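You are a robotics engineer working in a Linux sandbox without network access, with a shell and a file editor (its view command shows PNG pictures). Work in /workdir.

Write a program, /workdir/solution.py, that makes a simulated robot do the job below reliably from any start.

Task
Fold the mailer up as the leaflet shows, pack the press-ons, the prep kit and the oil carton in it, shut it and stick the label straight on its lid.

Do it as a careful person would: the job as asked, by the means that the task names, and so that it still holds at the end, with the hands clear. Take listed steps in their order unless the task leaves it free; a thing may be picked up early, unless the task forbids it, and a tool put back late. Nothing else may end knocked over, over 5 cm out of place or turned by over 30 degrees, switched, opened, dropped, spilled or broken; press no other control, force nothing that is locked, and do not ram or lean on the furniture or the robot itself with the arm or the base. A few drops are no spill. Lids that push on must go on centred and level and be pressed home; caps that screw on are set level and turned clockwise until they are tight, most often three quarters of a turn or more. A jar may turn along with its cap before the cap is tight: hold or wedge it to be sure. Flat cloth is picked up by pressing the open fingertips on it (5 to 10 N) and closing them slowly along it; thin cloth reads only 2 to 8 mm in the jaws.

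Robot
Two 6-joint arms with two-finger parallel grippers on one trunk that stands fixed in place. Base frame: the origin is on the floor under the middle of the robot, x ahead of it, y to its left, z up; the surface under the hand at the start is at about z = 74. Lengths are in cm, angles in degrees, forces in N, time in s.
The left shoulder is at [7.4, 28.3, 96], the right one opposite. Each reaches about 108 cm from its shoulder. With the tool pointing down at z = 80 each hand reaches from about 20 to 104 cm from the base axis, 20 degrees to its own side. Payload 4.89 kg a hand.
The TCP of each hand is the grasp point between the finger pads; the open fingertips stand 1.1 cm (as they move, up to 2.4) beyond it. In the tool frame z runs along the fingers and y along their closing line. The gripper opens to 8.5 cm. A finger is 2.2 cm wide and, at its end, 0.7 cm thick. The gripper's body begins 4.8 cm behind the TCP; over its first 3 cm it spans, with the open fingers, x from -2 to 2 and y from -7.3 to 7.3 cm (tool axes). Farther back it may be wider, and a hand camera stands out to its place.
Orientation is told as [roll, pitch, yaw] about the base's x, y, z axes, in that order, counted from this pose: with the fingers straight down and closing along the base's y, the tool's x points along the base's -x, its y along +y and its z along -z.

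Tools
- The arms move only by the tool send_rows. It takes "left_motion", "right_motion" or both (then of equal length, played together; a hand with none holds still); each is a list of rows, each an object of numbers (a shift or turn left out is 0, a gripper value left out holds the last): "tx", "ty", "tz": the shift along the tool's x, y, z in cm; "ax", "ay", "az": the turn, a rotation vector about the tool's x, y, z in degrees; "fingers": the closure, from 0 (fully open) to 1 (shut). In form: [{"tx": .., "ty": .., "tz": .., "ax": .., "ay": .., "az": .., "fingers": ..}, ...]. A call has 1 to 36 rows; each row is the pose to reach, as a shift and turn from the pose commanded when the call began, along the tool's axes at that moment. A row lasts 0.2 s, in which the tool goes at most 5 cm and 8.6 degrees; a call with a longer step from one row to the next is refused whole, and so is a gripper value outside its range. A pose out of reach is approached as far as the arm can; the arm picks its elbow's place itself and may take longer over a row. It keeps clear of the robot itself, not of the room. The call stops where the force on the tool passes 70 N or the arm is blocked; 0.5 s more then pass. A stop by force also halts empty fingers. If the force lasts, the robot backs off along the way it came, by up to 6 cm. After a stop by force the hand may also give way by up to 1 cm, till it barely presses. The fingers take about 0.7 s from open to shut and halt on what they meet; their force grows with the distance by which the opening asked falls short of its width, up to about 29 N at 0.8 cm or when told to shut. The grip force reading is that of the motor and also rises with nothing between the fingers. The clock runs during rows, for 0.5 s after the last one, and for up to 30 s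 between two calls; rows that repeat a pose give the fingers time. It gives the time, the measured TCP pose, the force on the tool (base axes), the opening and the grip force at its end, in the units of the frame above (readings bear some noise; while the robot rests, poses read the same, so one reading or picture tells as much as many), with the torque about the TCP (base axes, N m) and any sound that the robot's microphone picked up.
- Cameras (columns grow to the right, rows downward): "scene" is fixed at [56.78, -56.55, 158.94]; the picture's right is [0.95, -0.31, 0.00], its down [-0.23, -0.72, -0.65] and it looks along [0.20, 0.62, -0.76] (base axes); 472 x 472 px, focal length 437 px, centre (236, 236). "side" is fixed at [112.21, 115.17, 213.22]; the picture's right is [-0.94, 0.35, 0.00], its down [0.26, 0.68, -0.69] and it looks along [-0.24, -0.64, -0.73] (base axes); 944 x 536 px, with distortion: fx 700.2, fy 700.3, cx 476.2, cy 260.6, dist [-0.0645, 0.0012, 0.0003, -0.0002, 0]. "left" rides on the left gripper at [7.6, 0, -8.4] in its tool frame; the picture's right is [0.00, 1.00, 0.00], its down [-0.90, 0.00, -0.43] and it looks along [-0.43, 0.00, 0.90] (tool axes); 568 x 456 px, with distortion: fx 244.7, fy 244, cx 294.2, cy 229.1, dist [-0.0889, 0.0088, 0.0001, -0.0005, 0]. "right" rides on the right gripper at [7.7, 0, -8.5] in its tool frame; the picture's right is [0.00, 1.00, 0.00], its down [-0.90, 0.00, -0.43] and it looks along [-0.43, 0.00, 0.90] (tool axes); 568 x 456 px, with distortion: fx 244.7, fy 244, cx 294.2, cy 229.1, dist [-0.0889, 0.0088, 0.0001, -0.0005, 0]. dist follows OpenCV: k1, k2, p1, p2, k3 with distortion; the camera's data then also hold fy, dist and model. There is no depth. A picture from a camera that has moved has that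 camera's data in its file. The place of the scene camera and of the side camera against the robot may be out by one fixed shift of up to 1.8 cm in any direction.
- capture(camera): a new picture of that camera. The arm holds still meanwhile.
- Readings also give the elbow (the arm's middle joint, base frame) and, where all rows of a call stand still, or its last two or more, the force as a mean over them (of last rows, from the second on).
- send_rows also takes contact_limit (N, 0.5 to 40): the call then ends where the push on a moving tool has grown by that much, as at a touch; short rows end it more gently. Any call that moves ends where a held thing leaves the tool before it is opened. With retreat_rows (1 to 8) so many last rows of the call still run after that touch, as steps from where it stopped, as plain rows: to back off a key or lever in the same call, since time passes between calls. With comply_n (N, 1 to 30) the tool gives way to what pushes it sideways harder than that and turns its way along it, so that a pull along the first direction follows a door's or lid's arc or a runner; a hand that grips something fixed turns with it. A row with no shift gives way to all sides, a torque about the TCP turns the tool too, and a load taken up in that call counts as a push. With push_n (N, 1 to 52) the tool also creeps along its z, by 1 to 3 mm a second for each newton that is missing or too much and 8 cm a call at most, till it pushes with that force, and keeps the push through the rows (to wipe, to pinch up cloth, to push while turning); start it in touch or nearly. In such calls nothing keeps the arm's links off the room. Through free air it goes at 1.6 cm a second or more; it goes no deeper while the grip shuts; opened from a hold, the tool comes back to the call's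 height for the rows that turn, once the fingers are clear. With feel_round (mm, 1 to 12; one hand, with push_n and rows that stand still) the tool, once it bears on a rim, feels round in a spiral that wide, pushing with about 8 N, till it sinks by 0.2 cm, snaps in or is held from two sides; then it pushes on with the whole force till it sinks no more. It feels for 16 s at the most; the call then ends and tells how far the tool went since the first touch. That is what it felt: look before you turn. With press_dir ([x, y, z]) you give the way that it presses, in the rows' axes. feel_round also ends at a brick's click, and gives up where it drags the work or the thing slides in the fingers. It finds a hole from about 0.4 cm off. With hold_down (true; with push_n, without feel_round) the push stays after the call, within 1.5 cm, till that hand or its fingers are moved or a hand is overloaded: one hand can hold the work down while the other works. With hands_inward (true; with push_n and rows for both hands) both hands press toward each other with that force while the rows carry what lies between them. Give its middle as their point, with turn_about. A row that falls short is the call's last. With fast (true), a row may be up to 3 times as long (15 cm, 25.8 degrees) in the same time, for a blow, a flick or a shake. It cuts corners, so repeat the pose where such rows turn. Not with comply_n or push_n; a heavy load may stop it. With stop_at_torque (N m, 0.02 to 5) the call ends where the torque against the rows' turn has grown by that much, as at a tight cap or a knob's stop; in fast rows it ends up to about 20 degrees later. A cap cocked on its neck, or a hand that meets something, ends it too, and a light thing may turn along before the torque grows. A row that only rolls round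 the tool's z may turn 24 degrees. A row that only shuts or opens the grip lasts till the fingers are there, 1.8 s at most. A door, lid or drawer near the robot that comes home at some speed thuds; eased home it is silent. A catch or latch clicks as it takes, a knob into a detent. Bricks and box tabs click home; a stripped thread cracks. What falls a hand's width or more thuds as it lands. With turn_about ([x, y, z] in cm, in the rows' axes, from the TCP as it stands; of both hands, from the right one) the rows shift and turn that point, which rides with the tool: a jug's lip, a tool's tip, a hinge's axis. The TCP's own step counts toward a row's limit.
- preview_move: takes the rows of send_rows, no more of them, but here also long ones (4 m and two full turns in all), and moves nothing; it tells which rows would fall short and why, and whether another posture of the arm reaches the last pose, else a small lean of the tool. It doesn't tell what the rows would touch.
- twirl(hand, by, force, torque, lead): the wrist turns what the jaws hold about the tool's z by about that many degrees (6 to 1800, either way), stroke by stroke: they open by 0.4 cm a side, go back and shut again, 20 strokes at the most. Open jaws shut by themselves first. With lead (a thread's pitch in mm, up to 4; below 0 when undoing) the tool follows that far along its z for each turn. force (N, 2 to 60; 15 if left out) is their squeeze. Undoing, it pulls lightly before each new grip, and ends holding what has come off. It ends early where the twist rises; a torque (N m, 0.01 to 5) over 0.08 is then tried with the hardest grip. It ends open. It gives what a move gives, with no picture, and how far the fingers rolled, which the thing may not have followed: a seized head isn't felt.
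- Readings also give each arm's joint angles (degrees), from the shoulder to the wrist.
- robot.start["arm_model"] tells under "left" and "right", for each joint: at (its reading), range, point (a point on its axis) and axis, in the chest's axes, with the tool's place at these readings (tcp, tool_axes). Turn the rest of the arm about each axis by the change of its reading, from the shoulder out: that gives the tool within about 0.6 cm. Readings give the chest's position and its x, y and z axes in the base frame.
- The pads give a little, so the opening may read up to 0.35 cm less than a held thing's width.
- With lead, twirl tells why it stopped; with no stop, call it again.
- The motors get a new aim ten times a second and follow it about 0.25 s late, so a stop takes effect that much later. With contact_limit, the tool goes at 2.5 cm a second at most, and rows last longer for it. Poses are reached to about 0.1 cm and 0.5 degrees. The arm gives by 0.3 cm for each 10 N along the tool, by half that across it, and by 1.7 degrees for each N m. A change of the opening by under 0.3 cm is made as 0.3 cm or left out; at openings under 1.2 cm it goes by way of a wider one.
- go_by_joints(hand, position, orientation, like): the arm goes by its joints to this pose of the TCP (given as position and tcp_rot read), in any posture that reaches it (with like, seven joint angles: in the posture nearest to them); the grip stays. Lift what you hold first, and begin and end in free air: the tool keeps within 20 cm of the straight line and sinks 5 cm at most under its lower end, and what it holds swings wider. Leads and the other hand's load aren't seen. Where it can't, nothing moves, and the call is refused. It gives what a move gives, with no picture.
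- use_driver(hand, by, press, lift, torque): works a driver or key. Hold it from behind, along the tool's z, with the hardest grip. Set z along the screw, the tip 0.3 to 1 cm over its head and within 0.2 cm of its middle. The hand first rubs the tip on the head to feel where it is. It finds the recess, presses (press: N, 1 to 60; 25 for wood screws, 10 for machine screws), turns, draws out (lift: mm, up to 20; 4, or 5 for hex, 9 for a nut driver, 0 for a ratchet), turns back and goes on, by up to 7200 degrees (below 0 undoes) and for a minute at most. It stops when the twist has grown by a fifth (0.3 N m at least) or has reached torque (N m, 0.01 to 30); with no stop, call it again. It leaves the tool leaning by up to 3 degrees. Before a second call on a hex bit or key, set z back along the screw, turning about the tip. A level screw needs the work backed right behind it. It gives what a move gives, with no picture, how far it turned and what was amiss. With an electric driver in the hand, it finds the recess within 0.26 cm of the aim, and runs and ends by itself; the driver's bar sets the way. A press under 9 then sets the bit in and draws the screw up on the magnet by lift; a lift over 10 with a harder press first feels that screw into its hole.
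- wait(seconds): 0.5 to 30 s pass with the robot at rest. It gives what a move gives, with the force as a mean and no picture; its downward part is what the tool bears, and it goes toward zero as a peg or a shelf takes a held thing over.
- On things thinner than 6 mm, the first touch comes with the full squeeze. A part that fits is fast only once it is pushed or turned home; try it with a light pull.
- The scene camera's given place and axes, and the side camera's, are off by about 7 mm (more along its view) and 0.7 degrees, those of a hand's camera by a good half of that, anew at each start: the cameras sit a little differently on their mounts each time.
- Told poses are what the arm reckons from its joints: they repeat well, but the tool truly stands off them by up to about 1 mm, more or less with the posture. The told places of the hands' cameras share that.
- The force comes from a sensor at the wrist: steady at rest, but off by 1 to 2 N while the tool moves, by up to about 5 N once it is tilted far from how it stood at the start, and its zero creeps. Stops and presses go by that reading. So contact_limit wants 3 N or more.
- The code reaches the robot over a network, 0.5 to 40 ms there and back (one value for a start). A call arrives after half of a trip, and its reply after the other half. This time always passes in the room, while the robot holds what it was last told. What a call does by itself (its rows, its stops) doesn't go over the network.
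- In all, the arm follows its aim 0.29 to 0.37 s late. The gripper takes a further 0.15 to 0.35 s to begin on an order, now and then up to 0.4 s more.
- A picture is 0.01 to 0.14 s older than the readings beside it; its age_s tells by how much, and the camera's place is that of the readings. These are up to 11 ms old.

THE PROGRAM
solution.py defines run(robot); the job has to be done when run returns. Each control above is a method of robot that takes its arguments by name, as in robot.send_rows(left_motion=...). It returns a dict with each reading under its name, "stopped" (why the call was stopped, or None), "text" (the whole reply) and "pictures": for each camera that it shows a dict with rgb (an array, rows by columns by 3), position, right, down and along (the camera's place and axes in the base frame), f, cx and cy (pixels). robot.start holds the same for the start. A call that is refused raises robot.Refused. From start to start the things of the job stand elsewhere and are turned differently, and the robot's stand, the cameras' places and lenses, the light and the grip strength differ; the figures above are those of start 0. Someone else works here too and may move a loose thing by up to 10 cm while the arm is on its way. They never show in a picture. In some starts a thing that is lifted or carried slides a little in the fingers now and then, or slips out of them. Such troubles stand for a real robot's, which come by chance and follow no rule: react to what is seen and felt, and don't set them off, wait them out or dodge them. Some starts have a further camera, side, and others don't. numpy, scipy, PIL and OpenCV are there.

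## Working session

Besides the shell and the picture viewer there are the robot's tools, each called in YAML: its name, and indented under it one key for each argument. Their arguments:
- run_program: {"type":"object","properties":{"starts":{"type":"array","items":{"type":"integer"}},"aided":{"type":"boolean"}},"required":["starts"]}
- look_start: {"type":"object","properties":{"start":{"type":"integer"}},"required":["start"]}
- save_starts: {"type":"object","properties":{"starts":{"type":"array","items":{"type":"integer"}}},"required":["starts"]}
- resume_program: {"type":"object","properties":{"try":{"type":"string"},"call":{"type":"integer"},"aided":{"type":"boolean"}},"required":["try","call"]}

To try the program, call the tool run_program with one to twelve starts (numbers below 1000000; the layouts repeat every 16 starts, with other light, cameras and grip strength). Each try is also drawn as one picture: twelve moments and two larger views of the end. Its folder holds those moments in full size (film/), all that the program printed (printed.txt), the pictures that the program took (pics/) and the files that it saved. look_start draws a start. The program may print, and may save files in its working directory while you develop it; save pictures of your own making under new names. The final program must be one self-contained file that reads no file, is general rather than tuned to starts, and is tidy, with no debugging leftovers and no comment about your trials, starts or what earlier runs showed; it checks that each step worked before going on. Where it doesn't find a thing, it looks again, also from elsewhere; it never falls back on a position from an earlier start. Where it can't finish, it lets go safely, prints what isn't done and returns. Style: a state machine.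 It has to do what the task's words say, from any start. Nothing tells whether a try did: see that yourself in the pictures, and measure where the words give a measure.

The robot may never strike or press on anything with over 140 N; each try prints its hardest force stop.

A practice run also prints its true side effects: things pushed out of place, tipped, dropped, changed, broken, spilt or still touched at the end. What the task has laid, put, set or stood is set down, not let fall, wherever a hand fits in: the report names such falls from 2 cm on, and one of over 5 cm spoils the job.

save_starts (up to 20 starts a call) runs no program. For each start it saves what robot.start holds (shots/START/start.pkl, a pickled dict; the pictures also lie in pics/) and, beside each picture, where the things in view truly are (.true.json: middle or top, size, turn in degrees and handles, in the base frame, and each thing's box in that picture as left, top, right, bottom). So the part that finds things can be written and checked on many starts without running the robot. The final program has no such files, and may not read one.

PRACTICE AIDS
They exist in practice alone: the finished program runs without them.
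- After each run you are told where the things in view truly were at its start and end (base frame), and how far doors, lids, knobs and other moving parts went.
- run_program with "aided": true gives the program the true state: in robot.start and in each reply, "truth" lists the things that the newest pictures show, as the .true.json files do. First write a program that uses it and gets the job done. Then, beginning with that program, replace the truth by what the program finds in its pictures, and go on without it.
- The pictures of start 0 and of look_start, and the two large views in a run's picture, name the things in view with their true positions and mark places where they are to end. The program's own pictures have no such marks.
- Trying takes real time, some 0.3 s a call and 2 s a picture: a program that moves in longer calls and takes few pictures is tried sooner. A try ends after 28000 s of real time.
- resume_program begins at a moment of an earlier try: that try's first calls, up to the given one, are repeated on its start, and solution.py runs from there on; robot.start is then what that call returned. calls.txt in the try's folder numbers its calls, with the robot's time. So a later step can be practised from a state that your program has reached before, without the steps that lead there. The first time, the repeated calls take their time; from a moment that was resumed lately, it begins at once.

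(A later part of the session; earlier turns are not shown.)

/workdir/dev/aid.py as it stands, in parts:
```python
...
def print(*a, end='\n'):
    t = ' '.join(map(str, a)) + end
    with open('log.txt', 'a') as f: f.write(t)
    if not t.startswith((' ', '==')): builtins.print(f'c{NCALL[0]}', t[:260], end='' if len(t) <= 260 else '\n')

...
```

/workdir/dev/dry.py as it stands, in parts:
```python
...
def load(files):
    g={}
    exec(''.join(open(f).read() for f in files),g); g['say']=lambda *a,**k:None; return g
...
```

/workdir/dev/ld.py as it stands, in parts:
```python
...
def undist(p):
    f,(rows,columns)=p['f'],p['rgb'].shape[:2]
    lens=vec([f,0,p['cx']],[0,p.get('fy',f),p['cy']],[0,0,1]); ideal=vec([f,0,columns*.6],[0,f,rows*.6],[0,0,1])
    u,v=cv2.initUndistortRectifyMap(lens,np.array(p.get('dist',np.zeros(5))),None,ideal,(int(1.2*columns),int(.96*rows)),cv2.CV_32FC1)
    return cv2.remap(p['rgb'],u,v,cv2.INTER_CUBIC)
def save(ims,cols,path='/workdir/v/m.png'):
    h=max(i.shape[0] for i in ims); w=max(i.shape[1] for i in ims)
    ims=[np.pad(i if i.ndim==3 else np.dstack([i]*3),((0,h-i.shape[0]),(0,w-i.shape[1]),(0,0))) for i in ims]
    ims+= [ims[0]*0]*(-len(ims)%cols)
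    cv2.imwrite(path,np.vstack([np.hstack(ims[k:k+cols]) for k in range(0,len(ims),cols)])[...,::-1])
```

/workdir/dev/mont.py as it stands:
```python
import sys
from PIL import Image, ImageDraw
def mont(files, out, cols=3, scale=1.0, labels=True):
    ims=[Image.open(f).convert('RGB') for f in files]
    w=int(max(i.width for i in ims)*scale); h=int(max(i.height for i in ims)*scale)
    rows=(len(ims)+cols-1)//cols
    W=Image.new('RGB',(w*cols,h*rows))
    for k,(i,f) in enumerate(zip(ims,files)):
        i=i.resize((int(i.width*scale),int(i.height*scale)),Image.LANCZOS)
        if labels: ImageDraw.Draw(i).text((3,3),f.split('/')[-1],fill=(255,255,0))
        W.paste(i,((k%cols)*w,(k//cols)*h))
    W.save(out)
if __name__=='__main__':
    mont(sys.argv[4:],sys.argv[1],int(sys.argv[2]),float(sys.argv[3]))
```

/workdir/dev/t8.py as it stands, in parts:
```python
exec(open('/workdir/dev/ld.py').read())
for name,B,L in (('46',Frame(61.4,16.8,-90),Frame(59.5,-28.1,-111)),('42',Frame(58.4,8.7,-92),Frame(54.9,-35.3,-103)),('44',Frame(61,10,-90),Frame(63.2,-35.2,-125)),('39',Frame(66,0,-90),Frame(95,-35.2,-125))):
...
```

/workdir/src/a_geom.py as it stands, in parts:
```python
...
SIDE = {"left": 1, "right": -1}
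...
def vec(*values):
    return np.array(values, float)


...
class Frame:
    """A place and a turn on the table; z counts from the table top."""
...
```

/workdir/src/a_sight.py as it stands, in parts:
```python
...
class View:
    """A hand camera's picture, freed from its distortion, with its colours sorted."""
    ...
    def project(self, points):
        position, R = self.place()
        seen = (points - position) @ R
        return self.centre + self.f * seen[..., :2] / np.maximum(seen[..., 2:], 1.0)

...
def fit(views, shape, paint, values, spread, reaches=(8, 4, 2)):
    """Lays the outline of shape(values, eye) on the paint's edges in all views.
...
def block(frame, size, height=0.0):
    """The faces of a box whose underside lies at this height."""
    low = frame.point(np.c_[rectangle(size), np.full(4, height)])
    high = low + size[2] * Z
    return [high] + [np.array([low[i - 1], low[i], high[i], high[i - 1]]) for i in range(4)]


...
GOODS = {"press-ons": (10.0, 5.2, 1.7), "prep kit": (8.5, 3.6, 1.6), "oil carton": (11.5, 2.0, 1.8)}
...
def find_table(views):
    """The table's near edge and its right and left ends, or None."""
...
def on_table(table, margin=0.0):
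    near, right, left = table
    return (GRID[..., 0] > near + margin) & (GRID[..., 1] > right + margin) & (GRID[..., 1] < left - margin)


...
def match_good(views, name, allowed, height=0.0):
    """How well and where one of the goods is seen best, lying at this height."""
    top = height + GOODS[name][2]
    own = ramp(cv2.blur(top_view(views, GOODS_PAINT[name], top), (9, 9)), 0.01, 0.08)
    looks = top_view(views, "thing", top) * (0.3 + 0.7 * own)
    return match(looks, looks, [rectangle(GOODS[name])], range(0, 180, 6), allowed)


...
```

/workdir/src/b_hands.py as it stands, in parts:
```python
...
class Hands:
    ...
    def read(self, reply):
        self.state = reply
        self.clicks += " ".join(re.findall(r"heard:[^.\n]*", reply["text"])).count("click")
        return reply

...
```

run_program:
  starts: [48,49,50,51,52,53]
  aided: true

```text
start 48: the program ran to its end; ended at 839 s after 367 calls; force stops 0; side effects: none; picture: runs/048_start48/film.png
truly, at the start (base frame, cm): mailer middle [74.9, 5.5, 74.1], turned -108.0 degrees; press-ons middle [65.2, 43.6, 74.8], turned 152.0 degrees; mailer inside top [75.2, 5.3, 74.3], turned -108.0 degrees; prep kit middle [92.0, 29.4, 74.8], turned 131.0 degrees; oil carton middle [70.0, 31.4, 74.9], turned 37.0 degrees; label middle [89.5, -34.0, 81.5], turned -123.0 degrees; mailer right front ear middle [62.7, -2.8, 74.1], turned to -0.0 degrees (shut 90.0, open 0.0); mailer right inner wall middle [68.8, -13.3, 74.1], turned to 0.0 degrees (shut 90.0, open 0.0); mailer right wall top middle [69.9, -10.0, 74.1], turned to 0.0 degrees (shut 90.0, open 0.0); mailer right outer wall middle [71.0, -6.5, 74.1], turned to -0.0 degrees (shut 90.0, open 0.0); mailer front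 wall middle [66.2, 8.2, 74.1], turned to 0.0 degrees (shut 90.0, open 0.0); mailer right back ear middle [79.9, -8.4, 74.1], turned to 0.0 degrees (shut 90.0, open 0.0); mailer back wall middle [83.6, 2.6, 74.1], turned to -0.0 degrees (shut 90.0, open 0.0); mailer left front ear middle [69.8, 19.3, 74.1], turned to -0.0 degrees (shut 90.0, open 0.0); mailer right lid wing middle [88.9, -10.2, 74.1], turned to 0.0 degrees (shut 90.0, open 0.0); mailer left inner wall middle [80.9, 24.2, 74.1], turned to 0.0 degrees (shut 90.0, open 0.0)
truly, at the end (base frame, cm): mailer middle [66.4, 0.2, 74.1], turned -92.0 degrees; press-ons middle [67.2, 3.1, 75.1], turned 178.0 degrees; mailer inside top [66.8, 0.2, 74.3], turned -92.0 degrees; prep kit middle [73.9, 26.2, 74.8], turned 33.0 degrees; oil carton middle [64.3, -0.4, 76.7], turned -92.0 degrees; label middle [66.3, -2.2, 80.6], turned -92.0 degrees; mailer left wall top middle [66.7, 9.2, 80.7], turned to 88.6 degrees (shut 90.0, open 0.0); mailer right wall top middle [66.0, -8.8, 80.6], turned to 94.5 degrees (shut 90.0, open 0.0); mailer right lid wing middle [66.2, -7.9, 78.0], turned to 91.0 degrees (shut 90.0, open 0.0); mailer left lid wing middle [66.8, 8.3, 78.0], turned to 92.4 degrees (shut 90.0, open 0.0); mailer right back ear middle [69.2, -8.9, 77.2], turned to 89.5 degrees (shut 90.0, open 0.0); mailer left outer wall middle [66.8, 9.6, 77.4], turned to 89.6 degrees (shut 90.0, open 0.0); mailer right outer wall middle [66.0, -9.1, 77.4], turned to 89.6 degrees (shut 90.0, open 0.0); mailer left back ear middle [70.0, 9.1, 77.2], turned to 89.5 degrees (shut 90.0, open 0.0); mailer left inner wall middle [66.7, 8.8, 77.5], turned to 90.7 degrees (shut 90.0, open 0.0); mailer right inner wall middle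 [66.0, -8.4, 77.4], turned to 84.9 degrees (shut 90.0, open 0.0)
truly, parts that move: mailer right front ear turns from 90 (shut) to 0 (open) degrees: -0 at the start, -0 to 156.6 on the way, 89.5 at the end; mailer right inner wall turns from 90 (shut) to 0 (open) degrees: 0 at the start, 0 to 109.4 on the way, 84.9 at the end; mailer right wall top turns from 90 (shut) to 0 (open) degrees: 0 at the start, -1 to 98.4 on the way, 94.5 at the end; mailer right outer wall turns from 90 (shut) to 0 (open) degrees: -0 at the start, -0 to 90 on the way, 89.6 at the end; mailer front wall turns from 90 (shut) to 0 (open) degrees: 0 at the start, 0 to 126.8 on the way, 89.4 at the end; mailer right back ear turns from 90 (shut) to 0 (open) degrees: 0 at the start, -44.2 to 151.4 on the way, 89.5 at the end; mailer back wall turns from 90 (shut) to 0 (open) degrees: -0 at the start, -0 to 152.2 on the way, 90.8 at the end; mailer left front ear turns from 90 (shut) to 0 (open) degrees: -0 at the start, -0 to 154.5 on the way, 89.5 at the end
c241 pack: stopped in row 17 (left hand): the held thing left the tool; the commanded pose is now the measured one
c367 The mailer is folded, packed, shut and labelled.

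start 49: the program ran to its end; ended at 335 s after 245 calls; force stops 0; side effects: none; picture: runs/048_start49/film.png
truly, at the start (base frame, cm): mailer middle [59.0, 3.8, 74.1], turned -58.0 degrees; press-ons middle [60.1, 37.1, 74.8], turned -135.0 degrees; mailer inside top [59.3, 4.0, 74.3], turned -58.0 degrees; prep kit middle [90.2, 28.8, 74.8], turned -142.0 degrees; oil carton middle [76.6, 32.3, 74.9], turned -179.0 degrees; label middle [73.8, -37.4, 81.5], turned -97.0 degrees; mailer right front ear middle [57.5, -10.8, 74.1], turned to -0.0 degrees (shut 90.0, open 0.0); mailer front wall middle [51.2, -1.0, 74.1], turned to 0.0 degrees (shut 90.0, open 0.0); mailer right outer wall middle [65.7, -6.8, 74.1], turned to -0.0 degrees (shut 90.0, open 0.0); mailer right wall top middle [67.6, -9.9, 74.1], turned to 0.0 degrees (shut 90.0, open 0.0); mailer right inner wall middle [69.5, -12.9, 74.1], turned to 0.0 degrees (shut 90.0, open 0.0); mailer right back ear middle [72.8, -1.2, 74.1], turned to 0.0 degrees (shut 90.0, open 0.0); mailer left front ear middle [45.1, 8.9, 74.1], turned to -0.0 degrees (shut 90.0, open 0.0); mailer back wall middle [66.7, 8.7, 74.1], turned to -0.0 degrees (shut 90.0, open 0.0); mailer left inner wall middle [48.5, 20.5, 74.1], turned to 0.0 degrees (shut 90.0, open 0.0); mailer left outer wall middle [52.3, 14.5, 74.1], turned to -0.0 degrees (shut 90.0, open 0.0)
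truly, at the end (base frame, cm): mailer middle [59.0, 3.8, 74.1], turned -58.0 degrees; press-ons middle [60.1, 37.1, 74.8], turned -135.0 degrees; mailer inside top [59.3, 4.0, 74.3], turned -58.0 degrees; prep kit middle [90.2, 28.8, 74.8], turned -142.0 degrees; oil carton middle [76.6, 32.3, 74.9], turned -179.0 degrees; label middle [73.8, -37.4, 81.5], turned -97.0 degrees; label feeder middle [76.5, -37.7, 77.7], turned -97.0 degrees
truly, parts that move: mailer right front ear turns from 90 (shut) to 0 (open) degrees: -0 at the start, -0 to -0 on the way, -0 at the end; mailer front wall turns from 90 (shut) to 0 (open) degrees: 0 at the start, 0 to 0 on the way, 0 at the end; mailer right outer wall turns from 90 (shut) to 0 (open) degrees: -0 at the start, -0 to -0 on the way, -0 at the end; mailer right wall top turns from 90 (shut) to 0 (open) degrees: 0 at the start, 0 to 0 on the way, 0 at the end; mailer right inner wall turns from 90 (shut) to 0 (open) degrees: 0 at the start, 0 to 0 on the way, 0 at the end; mailer right back ear turns from 90 (shut) to 0 (open) degrees: 0 at the start, 0 to 0 on the way, 0 at the end; mailer left front ear turns from 90 (shut) to 0 (open) degrees: -0 at the start, -0 to -0 on the way, -0 at the end; mailer back wall turns from 90 (shut) to 0 (open) degrees: -0 at the start, -0 to -0 on the way, -0 at the end
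c46 survey: the press-ons can't be found
c95 survey: the press-ons can't be found
c144 survey: the press-ons can't be found
c193 survey: the press-ons can't be found
c242 survey: the press-ons can't be found
c245 Not done: survey, make room, turn blank, front wall, back wall, ears, sides, pack, wings, shut, take label, stick label, check

start 50: the program ran to its end; ended at 843 s after 360 calls; force stops 0; side effects: none; picture: runs/048_start50/film.png
truly, at the start (base frame, cm): mailer middle [72.5, -9.6, 74.1], turned -91.0 degrees; press-ons middle [65.5, 23.9, 74.8], turned -68.0 degrees; mailer inside top [72.9, -9.6, 74.3], turned -91.0 degrees; prep kit middle [78.8, 26.5, 74.8], turned 63.0 degrees; oil carton middle [76.7, 38.6, 74.9], turned 151.0 degrees; label middle [83.6, -36.1, 81.5], turned -106.0 degrees; mailer right front ear middle [63.3, -21.1, 74.1], turned to -0.0 degrees (shut 90.0, open 0.0); mailer right wall top middle [72.2, -25.8, 74.1], turned to 0.0 degrees (shut 90.0, open 0.0); mailer right inner wall middle [72.1, -29.3, 74.1], turned to 0.0 degrees (shut 90.0, open 0.0); mailer right outer wall middle [72.3, -22.2, 74.1], turned to -0.0 degrees (shut 90.0, open 0.0); mailer front wall middle [63.4, -9.5, 74.1], turned to 0.0 degrees (shut 90.0, open 0.0); mailer right back ear middle [81.3, -21.4, 74.1], turned to 0.0 degrees (shut 90.0, open 0.0); label feeder middle [86.2, -36.9, 77.7], turned -106.0 degrees; mailer left inner wall middle [72.9, 10.1, 74.1], turned to 0.0 degrees (shut 90.0, open 0.0); mailer back wall middle [81.7, -9.8, 74.1], turned to -0.0 degrees (shut 90.0, open 0.0); mailer left front ear middle [63.7, 2.2, 74.1], turned to -0.0 degrees (shut 90.0, open 0.0)
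truly, at the end (base frame, cm): mailer middle [67.2, -1.0, 74.1], turned -96.0 degrees; press-ons middle [68.1, 1.9, 75.1], turned -5.0 degrees; mailer inside top [67.6, -1.0, 74.3], turned -96.0 degrees; prep kit middle [67.3, -4.5, 75.1], turned -5.0 degrees; oil carton middle [65.1, -0.8, 76.9], turned 85.0 degrees; label middle [67.1, -3.3, 80.6], turned -95.0 degrees; mailer left wall top middle [68.0, 8.0, 80.6], turned to 91.0 degrees (shut 90.0, open 0.0); mailer right wall top middle [66.3, -9.9, 80.6], turned to 93.3 degrees (shut 90.0, open 0.0); mailer left lid wing middle [68.1, 7.2, 78.0], turned to 90.3 degrees (shut 90.0, open 0.0); mailer left outer wall middle [68.1, 8.4, 77.4], turned to 89.6 degrees (shut 90.0, open 0.0); mailer right back ear middle [69.5, -10.2, 77.2], turned to 89.5 degrees (shut 90.0, open 0.0); mailer right lid wing middle [66.5, -9.1, 78.0], turned to 90.9 degrees (shut 90.0, open 0.0); mailer left back ear middle [71.2, 7.7, 77.2], turned to 89.5 degrees (shut 90.0, open 0.0); mailer left inner wall middle [68.0, 7.6, 77.4], turned to 88.4 degrees (shut 90.0, open 0.0); mailer right outer wall middle [66.2, -10.3, 77.4], turned to 89.6 degrees (shut 90.0, open 0.0); mailer right inner wall middle [66.3, -9.6, 77.4], turned to 86.1 degrees (shut 90.0, open 0.0)
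truly, parts that move: mailer right front ear turns from 90 (shut) to 0 (open) degrees: -0 at the start, -0 to 155.4 on the way, 89.5 at the end; mailer right wall top turns from 90 (shut) to 0 (open) degrees: 0 at the start, -1 to 99.3 on the way, 93.3 at the end; mailer right inner wall turns from 90 (shut) to 0 (open) degrees: 0 at the start, 0 to 108.5 on the way, 86.1 at the end; mailer right outer wall turns from 90 (shut) to 0 (open) degrees: -0 at the start, -0 to 90.4 on the way, 89.6 at the end; mailer front wall turns from 90 (shut) to 0 (open) degrees: 0 at the start, 0 to 128.8 on the way, 89.5 at the end; mailer right back ear turns from 90 (shut) to 0 (open) degrees: 0 at the start, -43.8 to 153.2 on the way, 89.5 at the end; mailer left inner wall turns from 90 (shut) to 0 (open) degrees: 0 at the start, -0.1 to 122.2 on the way, 88.4 at the end; mailer back wall turns from 90 (shut) to 0 (open) degrees: -0 at the start, -0 to 152.1 on the way, 90.8 at the end
c360 The mailer is folded, packed, shut and labelled.

start 51: the program ran to its end; ended at 906 s after 403 calls; force stops 0; side effects: none; picture: runs/048_start51/film.png
truly, at the start (base frame, cm): mailer middle [63.9, -4.1, 74.1], turned -45.0 degrees; press-ons middle [54.0, 26.9, 74.8], turned 161.0 degrees; mailer inside top [64.2, -3.8, 74.3], turned -45.0 degrees; prep kit middle [53.9, 40.8, 74.8], turned -138.0 degrees; oil carton middle [73.8, 28.8, 74.9], turned 142.0 degrees; label middle [69.6, -36.2, 81.5], turned -59.0 degrees; mailer front wall middle [57.5, -10.6, 74.1], turned to 0.0 degrees (shut 90.0, open 0.0); mailer right front ear middle [65.8, -18.7, 74.1], turned to -0.0 degrees (shut 90.0, open 0.0); mailer left front ear middle [49.3, -2.3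, 74.1], turned to -0.0 degrees (shut 90.0, open 0.0); mailer left lid wing middle [69.2, 16.3, 74.1], turned to 0.0 degrees (shut 90.0, open 0.0); mailer left inner wall middle [49.9, 9.8, 74.1], turned to 0.0 degrees (shut 90.0, open 0.0); mailer left back ear middle [62.0, 10.5, 74.1], turned to 0.0 degrees (shut 90.0, open 0.0); mailer right outer wall middle [72.9, -12.9, 74.1], turned to -0.0 degrees (shut 90.0, open 0.0); mailer left outer wall middle [54.9, 4.8, 74.1], turned to -0.0 degrees (shut 90.0, open 0.0); mailer left wall top middle [52.4, 7.3, 74.1], turned to 0.0 degrees (shut 90.0, open 0.0); mailer right wall top middle [75.4, -15.5, 74.1], turned to 0.0 degrees (shut 90.0, open 0.0)
truly, at the end (base frame, cm): mailer middle [61.3, 2.8, 74.1], turned -91.0 degrees; press-ons middle [62.1, 5.8, 75.1], turned 179.0 degrees; mailer inside top [61.7, 2.8, 74.3], turned -91.0 degrees; prep kit middle [61.6, -0.8, 75.1], turned 179.0 degrees; oil carton middle [59.2, 2.8, 76.9], turned 89.0 degrees; label middle [61.2, 0.5, 80.6], turned -91.0 degrees; mailer right wall top middle [61.2, -6.2, 80.6], turned to 93.4 degrees (shut 90.0, open 0.0); mailer left wall top middle [61.4, 11.8, 80.7], turned to 89.7 degrees (shut 90.0, open 0.0); mailer right lid wing middle [61.4, -5.3, 78.0], turned to 92.2 degrees (shut 90.0, open 0.0); mailer left lid wing middle [61.5, 11.0, 78.0], turned to 90.8 degrees (shut 90.0, open 0.0); mailer right outer wall middle [61.2, -6.5, 77.4], turned to 89.6 degrees (shut 90.0, open 0.0); mailer right back ear middle [64.5, -6.2, 77.2], turned to 89.5 degrees (shut 90.0, open 0.0); mailer left outer wall middle [61.4, 12.2, 77.4], turned to 89.6 degrees (shut 90.0, open 0.0); mailer left back ear middle [64.6, 11.8, 77.2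], turned to 89.5 degrees (shut 90.0, open 0.0); mailer right inner wall middle [61.2, -5.8, 77.4], turned to 86.0 degrees (shut 90.0, open 0.0); mailer left inner wall middle [61.4, 11.5, 77.5], turned to 89.7 degrees (shut 90.0, open 0.0)
truly, parts that move: mailer front wall turns from 90 (shut) to 0 (open) degrees: 0 at the start, -0.1 to 125.4 on the way, 89.4 at the end; mailer right front ear turns from 90 (shut) to 0 (open) degrees: -0 at the start, -0.1 to 156.8 on the way, 89.5 at the end; mailer left front ear turns from 90 (shut) to 0 (open) degrees: -0 at the start, -0 to 155.4 on the way, 89.5 at the end; mailer left lid wing turns from 90 (shut) to 0 (open) degrees: 0 at the start, -1.2 to 155.6 on the way, 90.8 at the end; mailer left inner wall turns from 90 (shut) to 0 (open) degrees: 0 at the start, -0.1 to 123.5 on the way, 89.7 at the end; mailer left back ear turns from 90 (shut) to 0 (open) degrees: 0 at the start, -42.6 to 150.5 on the way, 89.5 at the end; mailer right outer wall turns from 90 (shut) to 0 (open) degrees: -0 at the start, -0.1 to 90.4 on the way, 89.6 at the end; mailer left outer wall turns from 90 (shut) to 0 (open) degrees: -0 at the start, -0.1 to 90.5 on the way, 89.6 at the end
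c403 The mailer is folded, packed, shut and labelled.

start 52: the program ran to its end; ended at 899 s after 381 calls; force stops 0; side effects: none; picture: runs/048_start52/film.png
truly, at the start (base frame, cm): mailer middle [63.6, -7.6, 74.1], turned -73.0 degrees; press-ons middle [51.8, 24.5, 74.8], turned 112.0 degrees; mailer inside top [64.0, -7.4, 74.3], turned -73.0 degrees; prep kit middle [61.0, 23.5, 74.8], turned 88.0 degrees; oil carton middle [79.6, 24.9, 74.9], turned 83.0 degrees; label middle [77.0, -32.1, 81.5], turned -123.0 degrees; mailer right front ear middle [58.4, -21.3, 74.1], turned to -0.0 degrees (shut 90.0, open 0.0); mailer right wall top middle [68.4, -23.0, 74.1], turned to 0.0 degrees (shut 90.0, open 0.0); mailer right outer wall middle [67.3, -19.6, 74.1], turned to -0.0 degrees (shut 90.0, open 0.0); mailer right inner wall middle [69.4, -26.4, 74.1], turned to 0.0 degrees (shut 90.0, open 0.0); mailer right back ear middle [75.7, -16.0, 74.1], turned to 0.0 degrees (shut 90.0, open 0.0); label feeder middle [79.3, -33.6, 77.7], turned -123.0 degrees; mailer front wall middle [54.9, -10.2, 74.1], turned to 0.0 degrees (shut 90.0, open 0.0); mailer back wall middle [72.4, -4.9, 74.1], turned to -0.0 degrees (shut 90.0, open 0.0); mailer right lid wing middle [84.1, -12.4, 74.1], turned to 0.0 degrees (shut 90.0, open 0.0); mailer left front ear middle [51.6, 0.9, 74.1], turned to -0.0 degrees (shut 90.0, open 0.0)
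truly, at the end (base frame, cm): mailer middle [64.1, -0.5, 74.1], turned -92.0 degrees; press-ons middle [64.8, 2.4, 75.1], turned 178.0 degrees; mailer inside top [64.5, -0.5, 74.3], turned -92.0 degrees; prep kit middle [64.1, -4.0, 75.1], turned -2.0 degrees; oil carton middle [61.9, -0.4, 76.9], turned -92.0 degrees; label middle [63.9, -2.7, 80.6], turned -93.0 degrees; mailer left wall top middle [64.5, 8.6, 80.6], turned to 90.7 degrees (shut 90.0, open 0.0); mailer right wall top middle [63.7, -9.5, 80.6], turned to 93.4 degrees (shut 90.0, open 0.0); mailer right lid wing middle [63.8, -8.6, 78.0], turned to 91.4 degrees (shut 90.0, open 0.0); mailer left lid wing middle [64.5, 7.7, 78.0], turned to 91.4 degrees (shut 90.0, open 0.0); mailer right back ear middle [66.9, -9.6, 77.2], turned to 89.5 degrees (shut 90.0, open 0.0); mailer left outer wall middle [64.5, 8.9, 77.4], turned to 89.6 degrees (shut 90.0, open 0.0); mailer right outer wall middle [63.7, -9.8, 77.4], turned to 89.6 degrees (shut 90.0, open 0.0); mailer left back ear middle [67.7, 8.4, 77.2], turned to 89.5 degrees (shut 90.0, open 0.0); mailer left inner wall middle [64.4, 8.2, 77.4], turned to 88.6 degrees (shut 90.0, open 0.0); mailer right inner wall middle [63.7, -9.1, 77.4], turned to 86.0 degrees (shut 90.0, open 0.0)
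truly, parts that move: mailer right front ear turns from 90 (shut) to 0 (open) degrees: -0 at the start, -0 to 155.4 on the way, 89.5 at the end; mailer right wall top turns from 90 (shut) to 0 (open) degrees: 0 at the start, -0.9 to 99.3 on the way, 93.4 at the end; mailer right outer wall turns from 90 (shut) to 0 (open) degrees: -0 at the start, -0 to 90.4 on the way, 89.6 at the end; mailer right inner wall turns from 90 (shut) to 0 (open) degrees: 0 at the start, 0 to 110.4 on the way, 86 at the end; mailer right back ear turns from 90 (shut) to 0 (open) degrees: 0 at the start, -43.5 to 152.8 on the way, 89.5 at the end; mailer front wall turns from 90 (shut) to 0 (open) degrees: 0 at the start, 0 to 126.2 on the way, 89.4 at the end; mailer back wall turns from 90 (shut) to 0 (open) degrees: -0 at the start, -0 to 152 on the way, 90.8 at the end; mailer right lid wing turns from 90 (shut) to 0 (open) degrees: 0 at the start, 0 to 156.4 on the way, 91.4 at the end
c381 The mailer is folded, packed, shut and labelled.

start 53: the program ran to its end; ended at 962 s after 413 calls; force stops 0; side effects: none; picture: runs/048_start53/film.png
truly, at the start (base frame, cm): mailer middle [56.7, -1.9, 74.1], turned -135.0 degrees; press-ons middle [51.6, 25.5, 74.8], turned -179.0 degrees; mailer inside top [57.0, -2.2, 74.3], turned -135.0 degrees; prep kit middle [66.1, 37.9, 74.8], turned 49.0 degrees; oil carton middle [73.4, 25.7, 74.9], turned -13.0 degrees; label middle [70.6, -37.7, 81.5], turned -54.0 degrees; label feeder middle [72.8, -36.1, 77.7], turned -54.0 degrees; mailer right lid wing middle [62.0, -22.3, 74.1], turned to 0.0 degrees (shut 90.0, open 0.0); mailer tuck flap middle [75.6, -20.9, 74.1], turned to -0.0 degrees (shut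 90.0, open 0.0); mailer lid middle [69.5, -14.8, 74.1], turned to -0.0 degrees (shut 90.0, open 0.0); mailer right back ear middle [54.8, -16.5, 74.1], turned to 0.0 degrees (shut 90.0, open 0.0); mailer back wall middle [63.2, -8.4, 74.1], turned to -0.0 degrees (shut 90.0, open 0.0); mailer left lid wing middle [77.1, -7.3, 74.1], turned to 0.0 degrees (shut 90.0, open 0.0); mailer right outer wall middle [47.8, -10.8, 74.1], turned to -0.0 degrees (shut 90.0, open 0.0); mailer left back ear middle [71.3, -0.1, 74.1], turned to 0.0 degrees (shut 90.0, open 0.0); mailer right wall top middle [45.3, -13.3, 74.1], turned to 0.0 degrees (shut 90.0, open 0.0)
truly, at the end (base frame, cm): mailer middle [61.6, 1.0, 74.1], turned -89.0 degrees; press-ons middle [61.9, 3.7, 75.1], turned -179.0 degrees; mailer inside top [62.0, 1.0, 74.3], turned -89.0 degrees; prep kit middle [61.9, -2.7, 75.1], turned 1.0 degrees; oil carton middle [59.2, 0.9, 76.9], turned -90.0 degrees; label middle [61.7, -1.4, 80.6], turned -89.0 degrees; mailer right wall top middle [61.7, -8.0, 80.6], turned to 93.5 degrees (shut 90.0, open 0.0); mailer left wall top middle [61.5, 10.1, 80.6], turned to 91.3 degrees (shut 90.0, open 0.0); mailer right lid wing middle [61.8, -7.2, 78.0], turned to 90.3 degrees (shut 90.0, open 0.0); mailer left lid wing middle [61.6, 9.1, 78.0], turned to 92.9 degrees (shut 90.0, open 0.0); mailer right outer wall middle [61.7, -8.3, 77.4], turned to 89.6 degrees (shut 90.0, open 0.0); mailer right back ear middle [64.9, -7.9, 77.2], turned to 89.5 degrees (shut 90.0, open 0.0); mailer left back ear middle [64.7, 10.1, 77.2], turned to 89.5 degrees (shut 90.0, open 0.0); mailer left outer wall middle [61.5, 10.4, 77.4], turned to 89.6 degrees (shut 90.0, open 0.0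); mailer right inner wall middle [61.7, -7.6, 77.4], turned to 85.8 degrees (shut 90.0, open 0.0); mailer left inner wall middle [61.5, 9.7, 77.4], turned to 88.1 degrees (shut 90.0, open 0.0)
truly, parts that move: mailer right lid wing turns from 90 (shut) to 0 (open) degrees: 0 at the start, 0 to 154.7 on the way, 90.3 at the end; mailer tuck flap turns from 90 (shut) to 0 (open) degrees: -0 at the start, -0.9 to 109.5 on the way, 88.1 at the end; mailer lid turns from 90 (shut) to 0 (open) degrees: -0 at the start, -0.6 to 91.5 on the way, 91.5 at the end; mailer right back ear turns from 90 (shut) to 0 (open) degrees: 0 at the start, -44 to 151.9 on the way, 89.5 at the end; mailer back wall turns from 90 (shut) to 0 (open) degrees: -0 at the start, -0.1 to 152.1 on the way, 90.8 at the end; mailer left lid wing turns from 90 (shut) to 0 (open) degrees: 0 at the start, 0 to 158.9 on the way, 92.9 at the end; mailer right outer wall turns from 90 (shut) to 0 (open) degrees: -0 at the start, -0 to 90.1 on the way, 89.6 at the end; mailer left back ear turns from 90 (shut) to 0 (open) degrees: 0 at the start, -42.5 to 150.9 on the way, 89.5 at the end
c413 The mailer is folded, packed, shut and labelled.
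```

```bash
cd /workdir; grep -A32 '== pack' runs/048_start48/log.txt | cut -c1-180 | head -40; echo; cat runs/048_*/log.txt | grep 'CLOSE\|ROUTE' | sed 's/ c[0-9]* / /' | sort | uniq -c | sort -rn | head -50; grep -h 'lid=.*tuck=' runs/048*/log.txt
```

```text
== pack c215 t=522
  press-ons c217 [ 64.  46. 152.] (0.07,-0.11,-0.1)
  press-ons held [-2.8  0.2 10.2] -90 10
 [down -0.17] c227 L[67.2,3.0,75.4] F[0,1,2] w5.21 
 look c234 [ 66.7   0.2 -91.9] err(-0.16,-0.03,0.1) q0.86 lid=-1/0
  score 0.56  press-ons lies [-3.   0.9  1.1] -90 0 [74.3, 76.0]
  prep kit c236 [ 90.  38. -48.] (-0.12,-0.08,0.5)
pack: stopped in row 17 (left hand): the held thing left the tool; the commanded pose is now the measured one
 [failed] c241 L[-24.1,2.8,4.1] F[-1,0,0] w2.55 R[16.3,4.5,28.0] F[1,-2,-1] w3.04 off[-0.0,0.2]-0 
== pack c246 t=574
 look c250 [ 66.8   0.2 -92. ] err(-0.14,0.00,0.0) q0.86 lid=-1/0
 look c254 [ 66.8   0.2 -91.9] err(-0.14,-0.00,0.1) q0.87 lid=-1/0
  score 0.30  prep kit lies [-26.2   6.3   0.8] 125 0 [74.0, 75.6]
  oil carton c256 [  75.   39. -143.] (0.10,0.03,-0.0)
  oil carton held [ 0.1 -2.  11.4] 0 0
 [down -0.06] c266 L[64.8,0.0,76.3] F[0,0,1] w1.98 
 look c272 [ 66.8   0.2 -91.9] err(-0.15,0.00,0.1) q0.86 lid=-1/0
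  score 0.54  oil carton lies [ 0.4 -1.9  2.8] 0 16 [74.3, 79.2]
== wings c272 t=614
 [flap] c280 L[-5.2,3.2,13.8] F[-1,1,-2] w0.00 off[0.1,-0.3]-0 llw=158
 look c288 [ 66.3   0.2 -92. ] err(-0.05,-0.05,-0.0) q0.89 lid=-1/-1 left wing=94/92
 [flap] c296 R[5.1,3.3,13.8] F[5,-4,-1] w0.00 off[-0.1,-0.1]0 riw=85 rlw=156 rwt=94
 look c304 [ 66.3   0.2 -91.9] err(-0.04,-0.00,0.1) q0.83 lid=-0/0 right wing=92/91
== shut c304 t=689
 [clamped] c319 L[-0.9,-3.4,8.9] F[1,1,4] w4.10 off[-0.0,0.2]-0 lid=67 llw=92 rlw=91 tf=103
 [pressed] c321 L[-0.9,-6.5,5.5] F[0,0,10] w6.76 off[-0.0,0.2]-0 lid=91 rlw=91 tf=88
 look c329 [ 66.3   0.2 -92.3] err(-0.07,0.05,-0.3) q0.82 lid=87/91 tuck=91/88
== take label c329 t=756
  label (-0.05,-0.04,0.7) (array([33.28, 24.54,  7.5 ]), -31, 0, [81.4, 81.6]) None
 [pinched] c334 R[-0.0,-2.6,8.3] F[3,-2,-1] w0.04 off[-16.6,-37.8]30 
== stick label c335 t=770
  label (22.15,-31.74,-29.3) (array([ 2.51,  1.08, 13.2 ]), -1, 41, [84.5, 89.9]) (array([2.000e-02, 3.000e-02, 1.000e-01, 4.002e+01]), 0.7692307692307693)
== check c363 t=830
 look c367 [ 66.3   0.2 -92.3] err(-0.08,-0.00,-0.3) q0.79 lid=87/92
  label (23.15,-31.84,-30.3) (array([2.4 , 0.07, 6.6 ]), 0, 2, [80.4, 80.8]) None
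  stuck (array([2.41, 0.03, 0.  ]), 0.39285836832362975)
The mailer is folded, packed, shut and labelled.

     10    CLOSE left overfold_back_wall<back_wall {'table': np.float64(0.7)}
      5    CLOSE left travel<overfold_back_wall {'table': np.float64(0.7)}
      1    ROUTE left poor -94.0 to [76. -0. 96.]
      1    CLOSE right travel<roll_side {'feeder': 1.1}
      1    CLOSE right travel<roll_side {'feeder': 0.9}
      1    CLOSE right travel<fold_flap {'feeder': -1.9}
      1    CLOSE right fold_flap<ears {'feeder': -0.0}
      1    CLOSE left travel<tuck_in {'reach': -30.0}
      1    CLOSE left travel<roll_side {'prep kit': 0.5}
      1    CLOSE left travel<roll_side {'prep kit': 0.2}
      1    CLOSE left travel<roll_side {'oil carton': 0.6}
 look c329 [ 66.3   0.2 -92.3] err(-0.07,0.05,-0.3) q0.82 lid=87/91 tuck=91/88
 look c322 [ 67.2  -0.9 -95.4] err(0.04,-0.00,0.6) q0.82 lid=87/91 tuck=93/88
 look c365 [ 61.2   2.9 -90.5] err(-0.09,0.00,0.5) q0.82 lid=87/91 tuck=90/88
 look c343 [ 63.9  -0.3 -92.6] err(-0.18,0.09,-0.6) q0.80 lid=87/91 tuck=89/88
 look c375 [ 61.6   1.  -88.9] err(0.04,-0.07,0.1) q0.83 lid=88/91 tuck=90/88
```

```bash
cd /workdir; ls runs/048_start49/pics | grep png | head -24 | tr '\n' ' '; python dev/mont.py v/m.png 3 1 runs/048_start49/pics/000_scene.png runs/048_start49/pics/003_left.png runs/048_start49/pics/008_left.png runs/048_start49/pics/013_left.png
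```

```text
000_left.png 000_right.png 000_scene.png 000_side.png 003_left.png 004_right.png 008_left.png 009_right.png 013_left.png 014_right.png 016_left.png 019_left.png 023_right.png 026_right.png 031_left.png 032_right.png 036_left.png 037_right.png 041_left.png 042_right.png 045_left.png 046_right.png 050_left.png 051_right.png 
```

View /workdir/v/m.png

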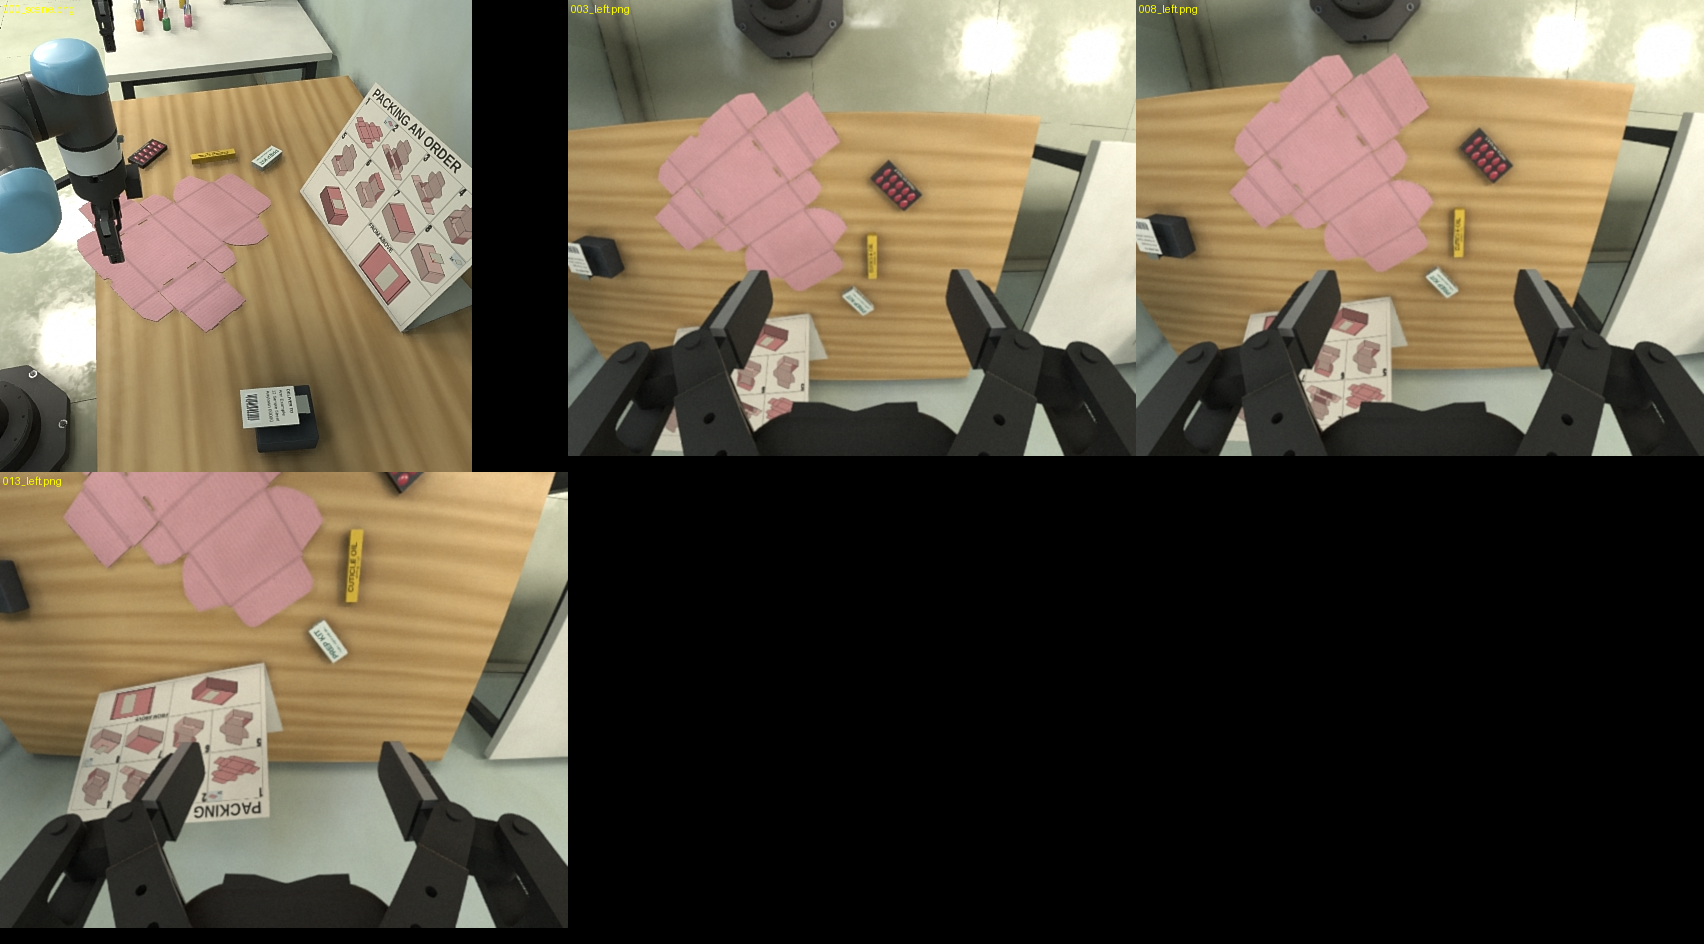

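```bash
cd /workdir; cat >> dev/ld.py <<'E'
import json
def pic(f):
    p=json.load(open(f[:-4]+'.json')); p['rgb']=cv2.imread(f)[...,::-1].copy(); return ('left' if 'left' in f.split('/')[-1] else 'right'),p
def pics(run,a,b): return [pic(f) for f in sorted(glob.glob(f'/workdir/runs/{run}/pics/*.png')) if a<=int(f.split('/')[-1][:3])<=b and ('left' in f.split('/')[-1] or 'right' in f.split('/')[-1])]
E
cat > dev/t10.py <<'E'
exec(open('/workdir/dev/ld.py').read())
P=pics('048_start49',1,14); m={h:np.zeros(6) for h in SIDE}; V=[View(h,p,m) for h,p in P]
T=find_table(V[:2]); print(T)
for n in GOODS:
    s,f=match_good(V,n,on_table(T,1)); print(n,s,f.values,fit(V, lambda v, eye: block(Frame(*v), GOODS[n]), "thing", f.values,vec(1, 1, 8), (5, 3, 2)))
v=V[0]; u=undist(P[0][1]); c=v.project(vec(60.1,37.1,75.5)).astype(int)
cut=lambda a:cv2.resize(a[c[1]-45:c[1]+45,c[0]-45:c[0]+45],None,fx=4,fy=4,interpolation=0)
save([cut(u)]+[cut((v.paint[k]*255).astype(np.uint8)) for k in ('red','pink','thing','wood','black')],3)
E
python dev/t10.py
```

```text
(46.0, -64.5, -2.0)
press-ons 0.16780705749988556 [ 79.  -38.5  84. ] (array([ 79.03, -38.43,  83.45]), 0.2793103448275862)
prep kit 0.5225377082824707 [ 79.5 -39.   78. ] (array([ 79.76, -39.08,  82.33]), 0.24519230769230768)
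oil carton 0.14873458445072174 [114.5 -33.  138. ] (array([114.16, -32.98, 142.12]), 0.4186046511627907)
```

View /workdir/v/m.png

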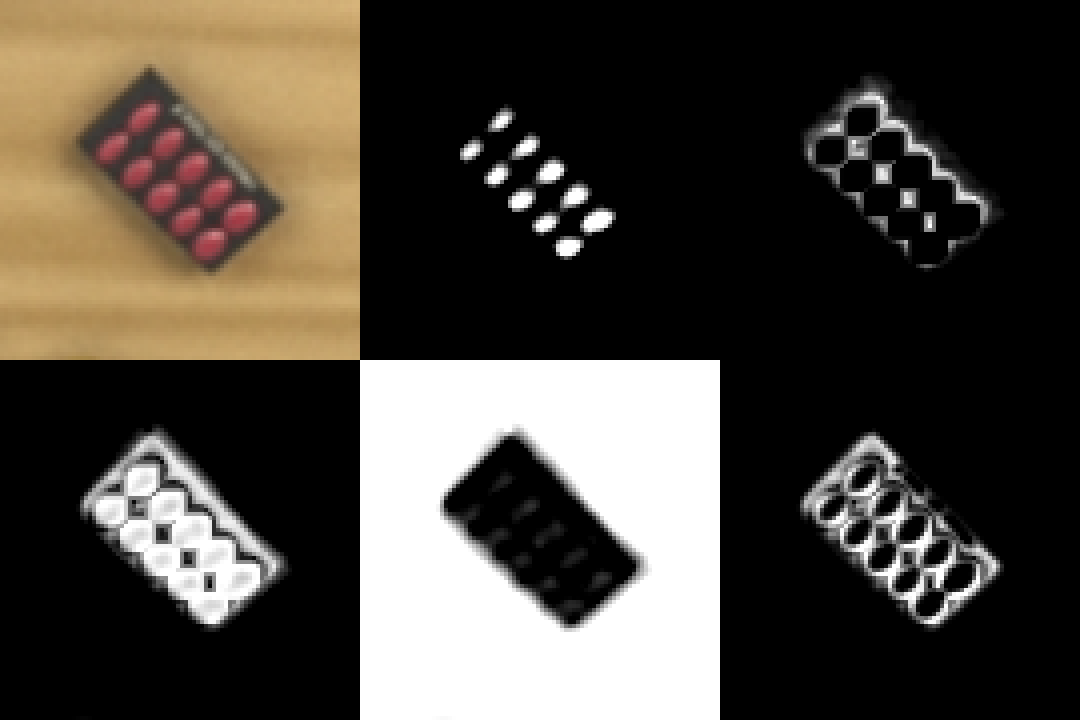

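```bash
cd /workdir; grep -H 'CLOSE\|ROUTE' runs/048_*/log.txt | grep -v overfold | cut -c6-150; grep -H 'table \[' runs/04[78]_*/log.txt | cut -c6-230; grep -B3 -A1 'left the tool' runs/045_start39/log.txt | cut -c1-150; grep -B8 ROUTE runs/048_start50/log.txt | cut -c1-150
```

```text
048_start48/log.txt:   CLOSE c174 left travel<roll_side {'oil carton': 0.6}
048_start50/log.txt:   ROUTE left poor -94.0 to [76. -0. 96.]
048_start50/log.txt:   CLOSE c309 left travel<tuck_in {'reach': -30.0}
048_start51/log.txt:   CLOSE c235 right travel<roll_side {'feeder': 0.9}
048_start52/log.txt:   CLOSE c167 right travel<fold_flap {'feeder': -1.9}
048_start52/log.txt:   CLOSE c168 right fold_flap<ears {'feeder': -0.0}
048_start52/log.txt:   CLOSE c184 left travel<roll_side {'prep kit': 0.5}
048_start53/log.txt:   CLOSE c216 left travel<roll_side {'prep kit': 0.2}
048_start53/log.txt:   CLOSE c245 right travel<roll_side {'feeder': 1.1}
047_start39/log.txt: table [ 56. -75.  55.] bench [ 65.   0. -90.] box [ 73. -12. -98.] (0.02,-0.04,-0.2) (0.02,-0.12,0.6) (0.05,-0.06,-0.7) (0.08,-0.24,-0.3) (0.00,0.02,-1.6) leaflet [108.  -9. -95.]
047_start42/log.txt: table [ 40. -70.  60.] bench [ 60.   9. -90.] box [  60.   -0. -119.] (-0.01,0.10,0.3) (-0.13,-0.08,1.2) (0.00,0.19,0.0) (-0.02,-0.06,0.3) (-0.18,0.21,0.7) leaflet [ 91.   5. -91.]
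047_start44/log.txt: table [ 36. -64.  65.] bench [ 60.  10. -90.] box [57. -1. 93.] (-0.08,0.01,-0.4) (-0.14,0.05,0.4) (-0.12,-0.01,-0.5) (-0.20,-0.08,0.3) (-0.27,0.12,0.1) leaflet [ 90.   7. -98.]
047_start46/log.txt: table [ 36. -64.  65.] bench [ 60.  17. -90.] box [ 71.  -3. 106.] (0.04,0.02,-0.3) (0.01,-0.15,0.1) (0.16,-0.03,0.3) (0.02,-0.16,-0.0) (0.01,0.09,0.3) leaflet [ 89.  -2. -84.]
048_start48/log.txt: table [ 56. -66.  66.] bench [ 65.   0. -90.] box [  75.    5. -108.] (-0.10,-0.09,0.1) (-0.17,-0.23,1.2) (-0.09,0.00,0.5) (0.07,-0.16,-0.5) (-0.11,0.06,0.8) leaflet [110.   5. -80.]
048_start50/log.txt: table [ 56. -69.  60.] bench [ 65.   0. -90.] box [ 72. -10. -91.] (-0.05,0.03,-0.2) (-0.10,-0.04,0.4) (-0.03,0.07,0.1) (0.06,-0.09,0.3) (-0.13,0.11,-0.0) leaflet [111.   1. -77.]
048_start51/log.txt: table [ 36. -70.  60.] bench [ 60.   3. -90.] box [ 64.  -4. -45.] (-0.02,0.02,0.2) (0.04,-0.02,-0.6) (0.06,0.07,-0.1) (0.05,-0.17,-0.7) (-0.15,0.07,-0.5) leaflet [ 91. -13. -84.]
048_start52/log.txt: table [ 46. -70.  59.] bench [ 63.   0. -90.] box [ 64.  -8. -73.] (-0.05,0.06,0.1) (-0.08,-0.02,-0.5) (-0.04,0.02,0.4) (0.04,-0.04,0.1) (-0.21,0.15,-0.2) leaflet [ 96. -10. -93.]
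048_start53/log.txt: table [ 36. -65.  64.] bench [ 60.   1. -90.] box [  57.   -2. -135.] (0.04,-0.03,-0.1) (-0.04,-0.09,-0.5) (-0.02,-0.06,0.1) (-0.07,-0.24,-0.8) (0.04,0.03,-0.0) leaflet [ 90.  11. -91.]
  press-ons c24 [ 82.  20. 160.] (0.12,-0.08,0.3)
 [down -0.36] c31 L[82.5,38.0,74.4] F[1,0,1] w5.19 
  prep kit c40 [ 78.  13. 154.] (-0.01,-0.11,-0.2)
make room: stopped in row 7 (left hand): the held thing left the tool; the commanded pose is now the measured one
 [failed] c45 L[-45.8,-8.3,3.7] F[0,0,0] w2.60 R[39.0,2.8,32.0] F[0,1,0] w8.53 off[0.2,-0.1]0 
 look c265 [ 67.1  -0.7 -95.4] err(0.01,0.11,-0.4) q0.82 lid=-1/0
  score 0.48  oil carton lies [ 0.1 -2.   2.9] -180 1 [75.9, 77.9]
== wings c265 t=618
 [flap] c273 L[-5.2,3.2,13.8] F[-2,-1,-2] w0.00 off[0.1,-0.1]-1 llw=154
 look c281 [ 67.2  -0.8 -95.5] err(0.11,0.05,-0.5) q0.72 lid=0/0 left wing=92/90
 [flap] c289 R[5.2,3.2,13.7] F[-1,-2,-4] w0.00 off[-0.1,-0.2]0 riw=86 rlw=156 rwt=93
 look c297 [ 67.2  -0.7 -95.1] err(0.14,0.01,-0.1) q0.83 lid=0/0 right wing=90/91
== shut c297 t=693
   ROUTE left poor -94.0 to [76. -0. 96.]
```

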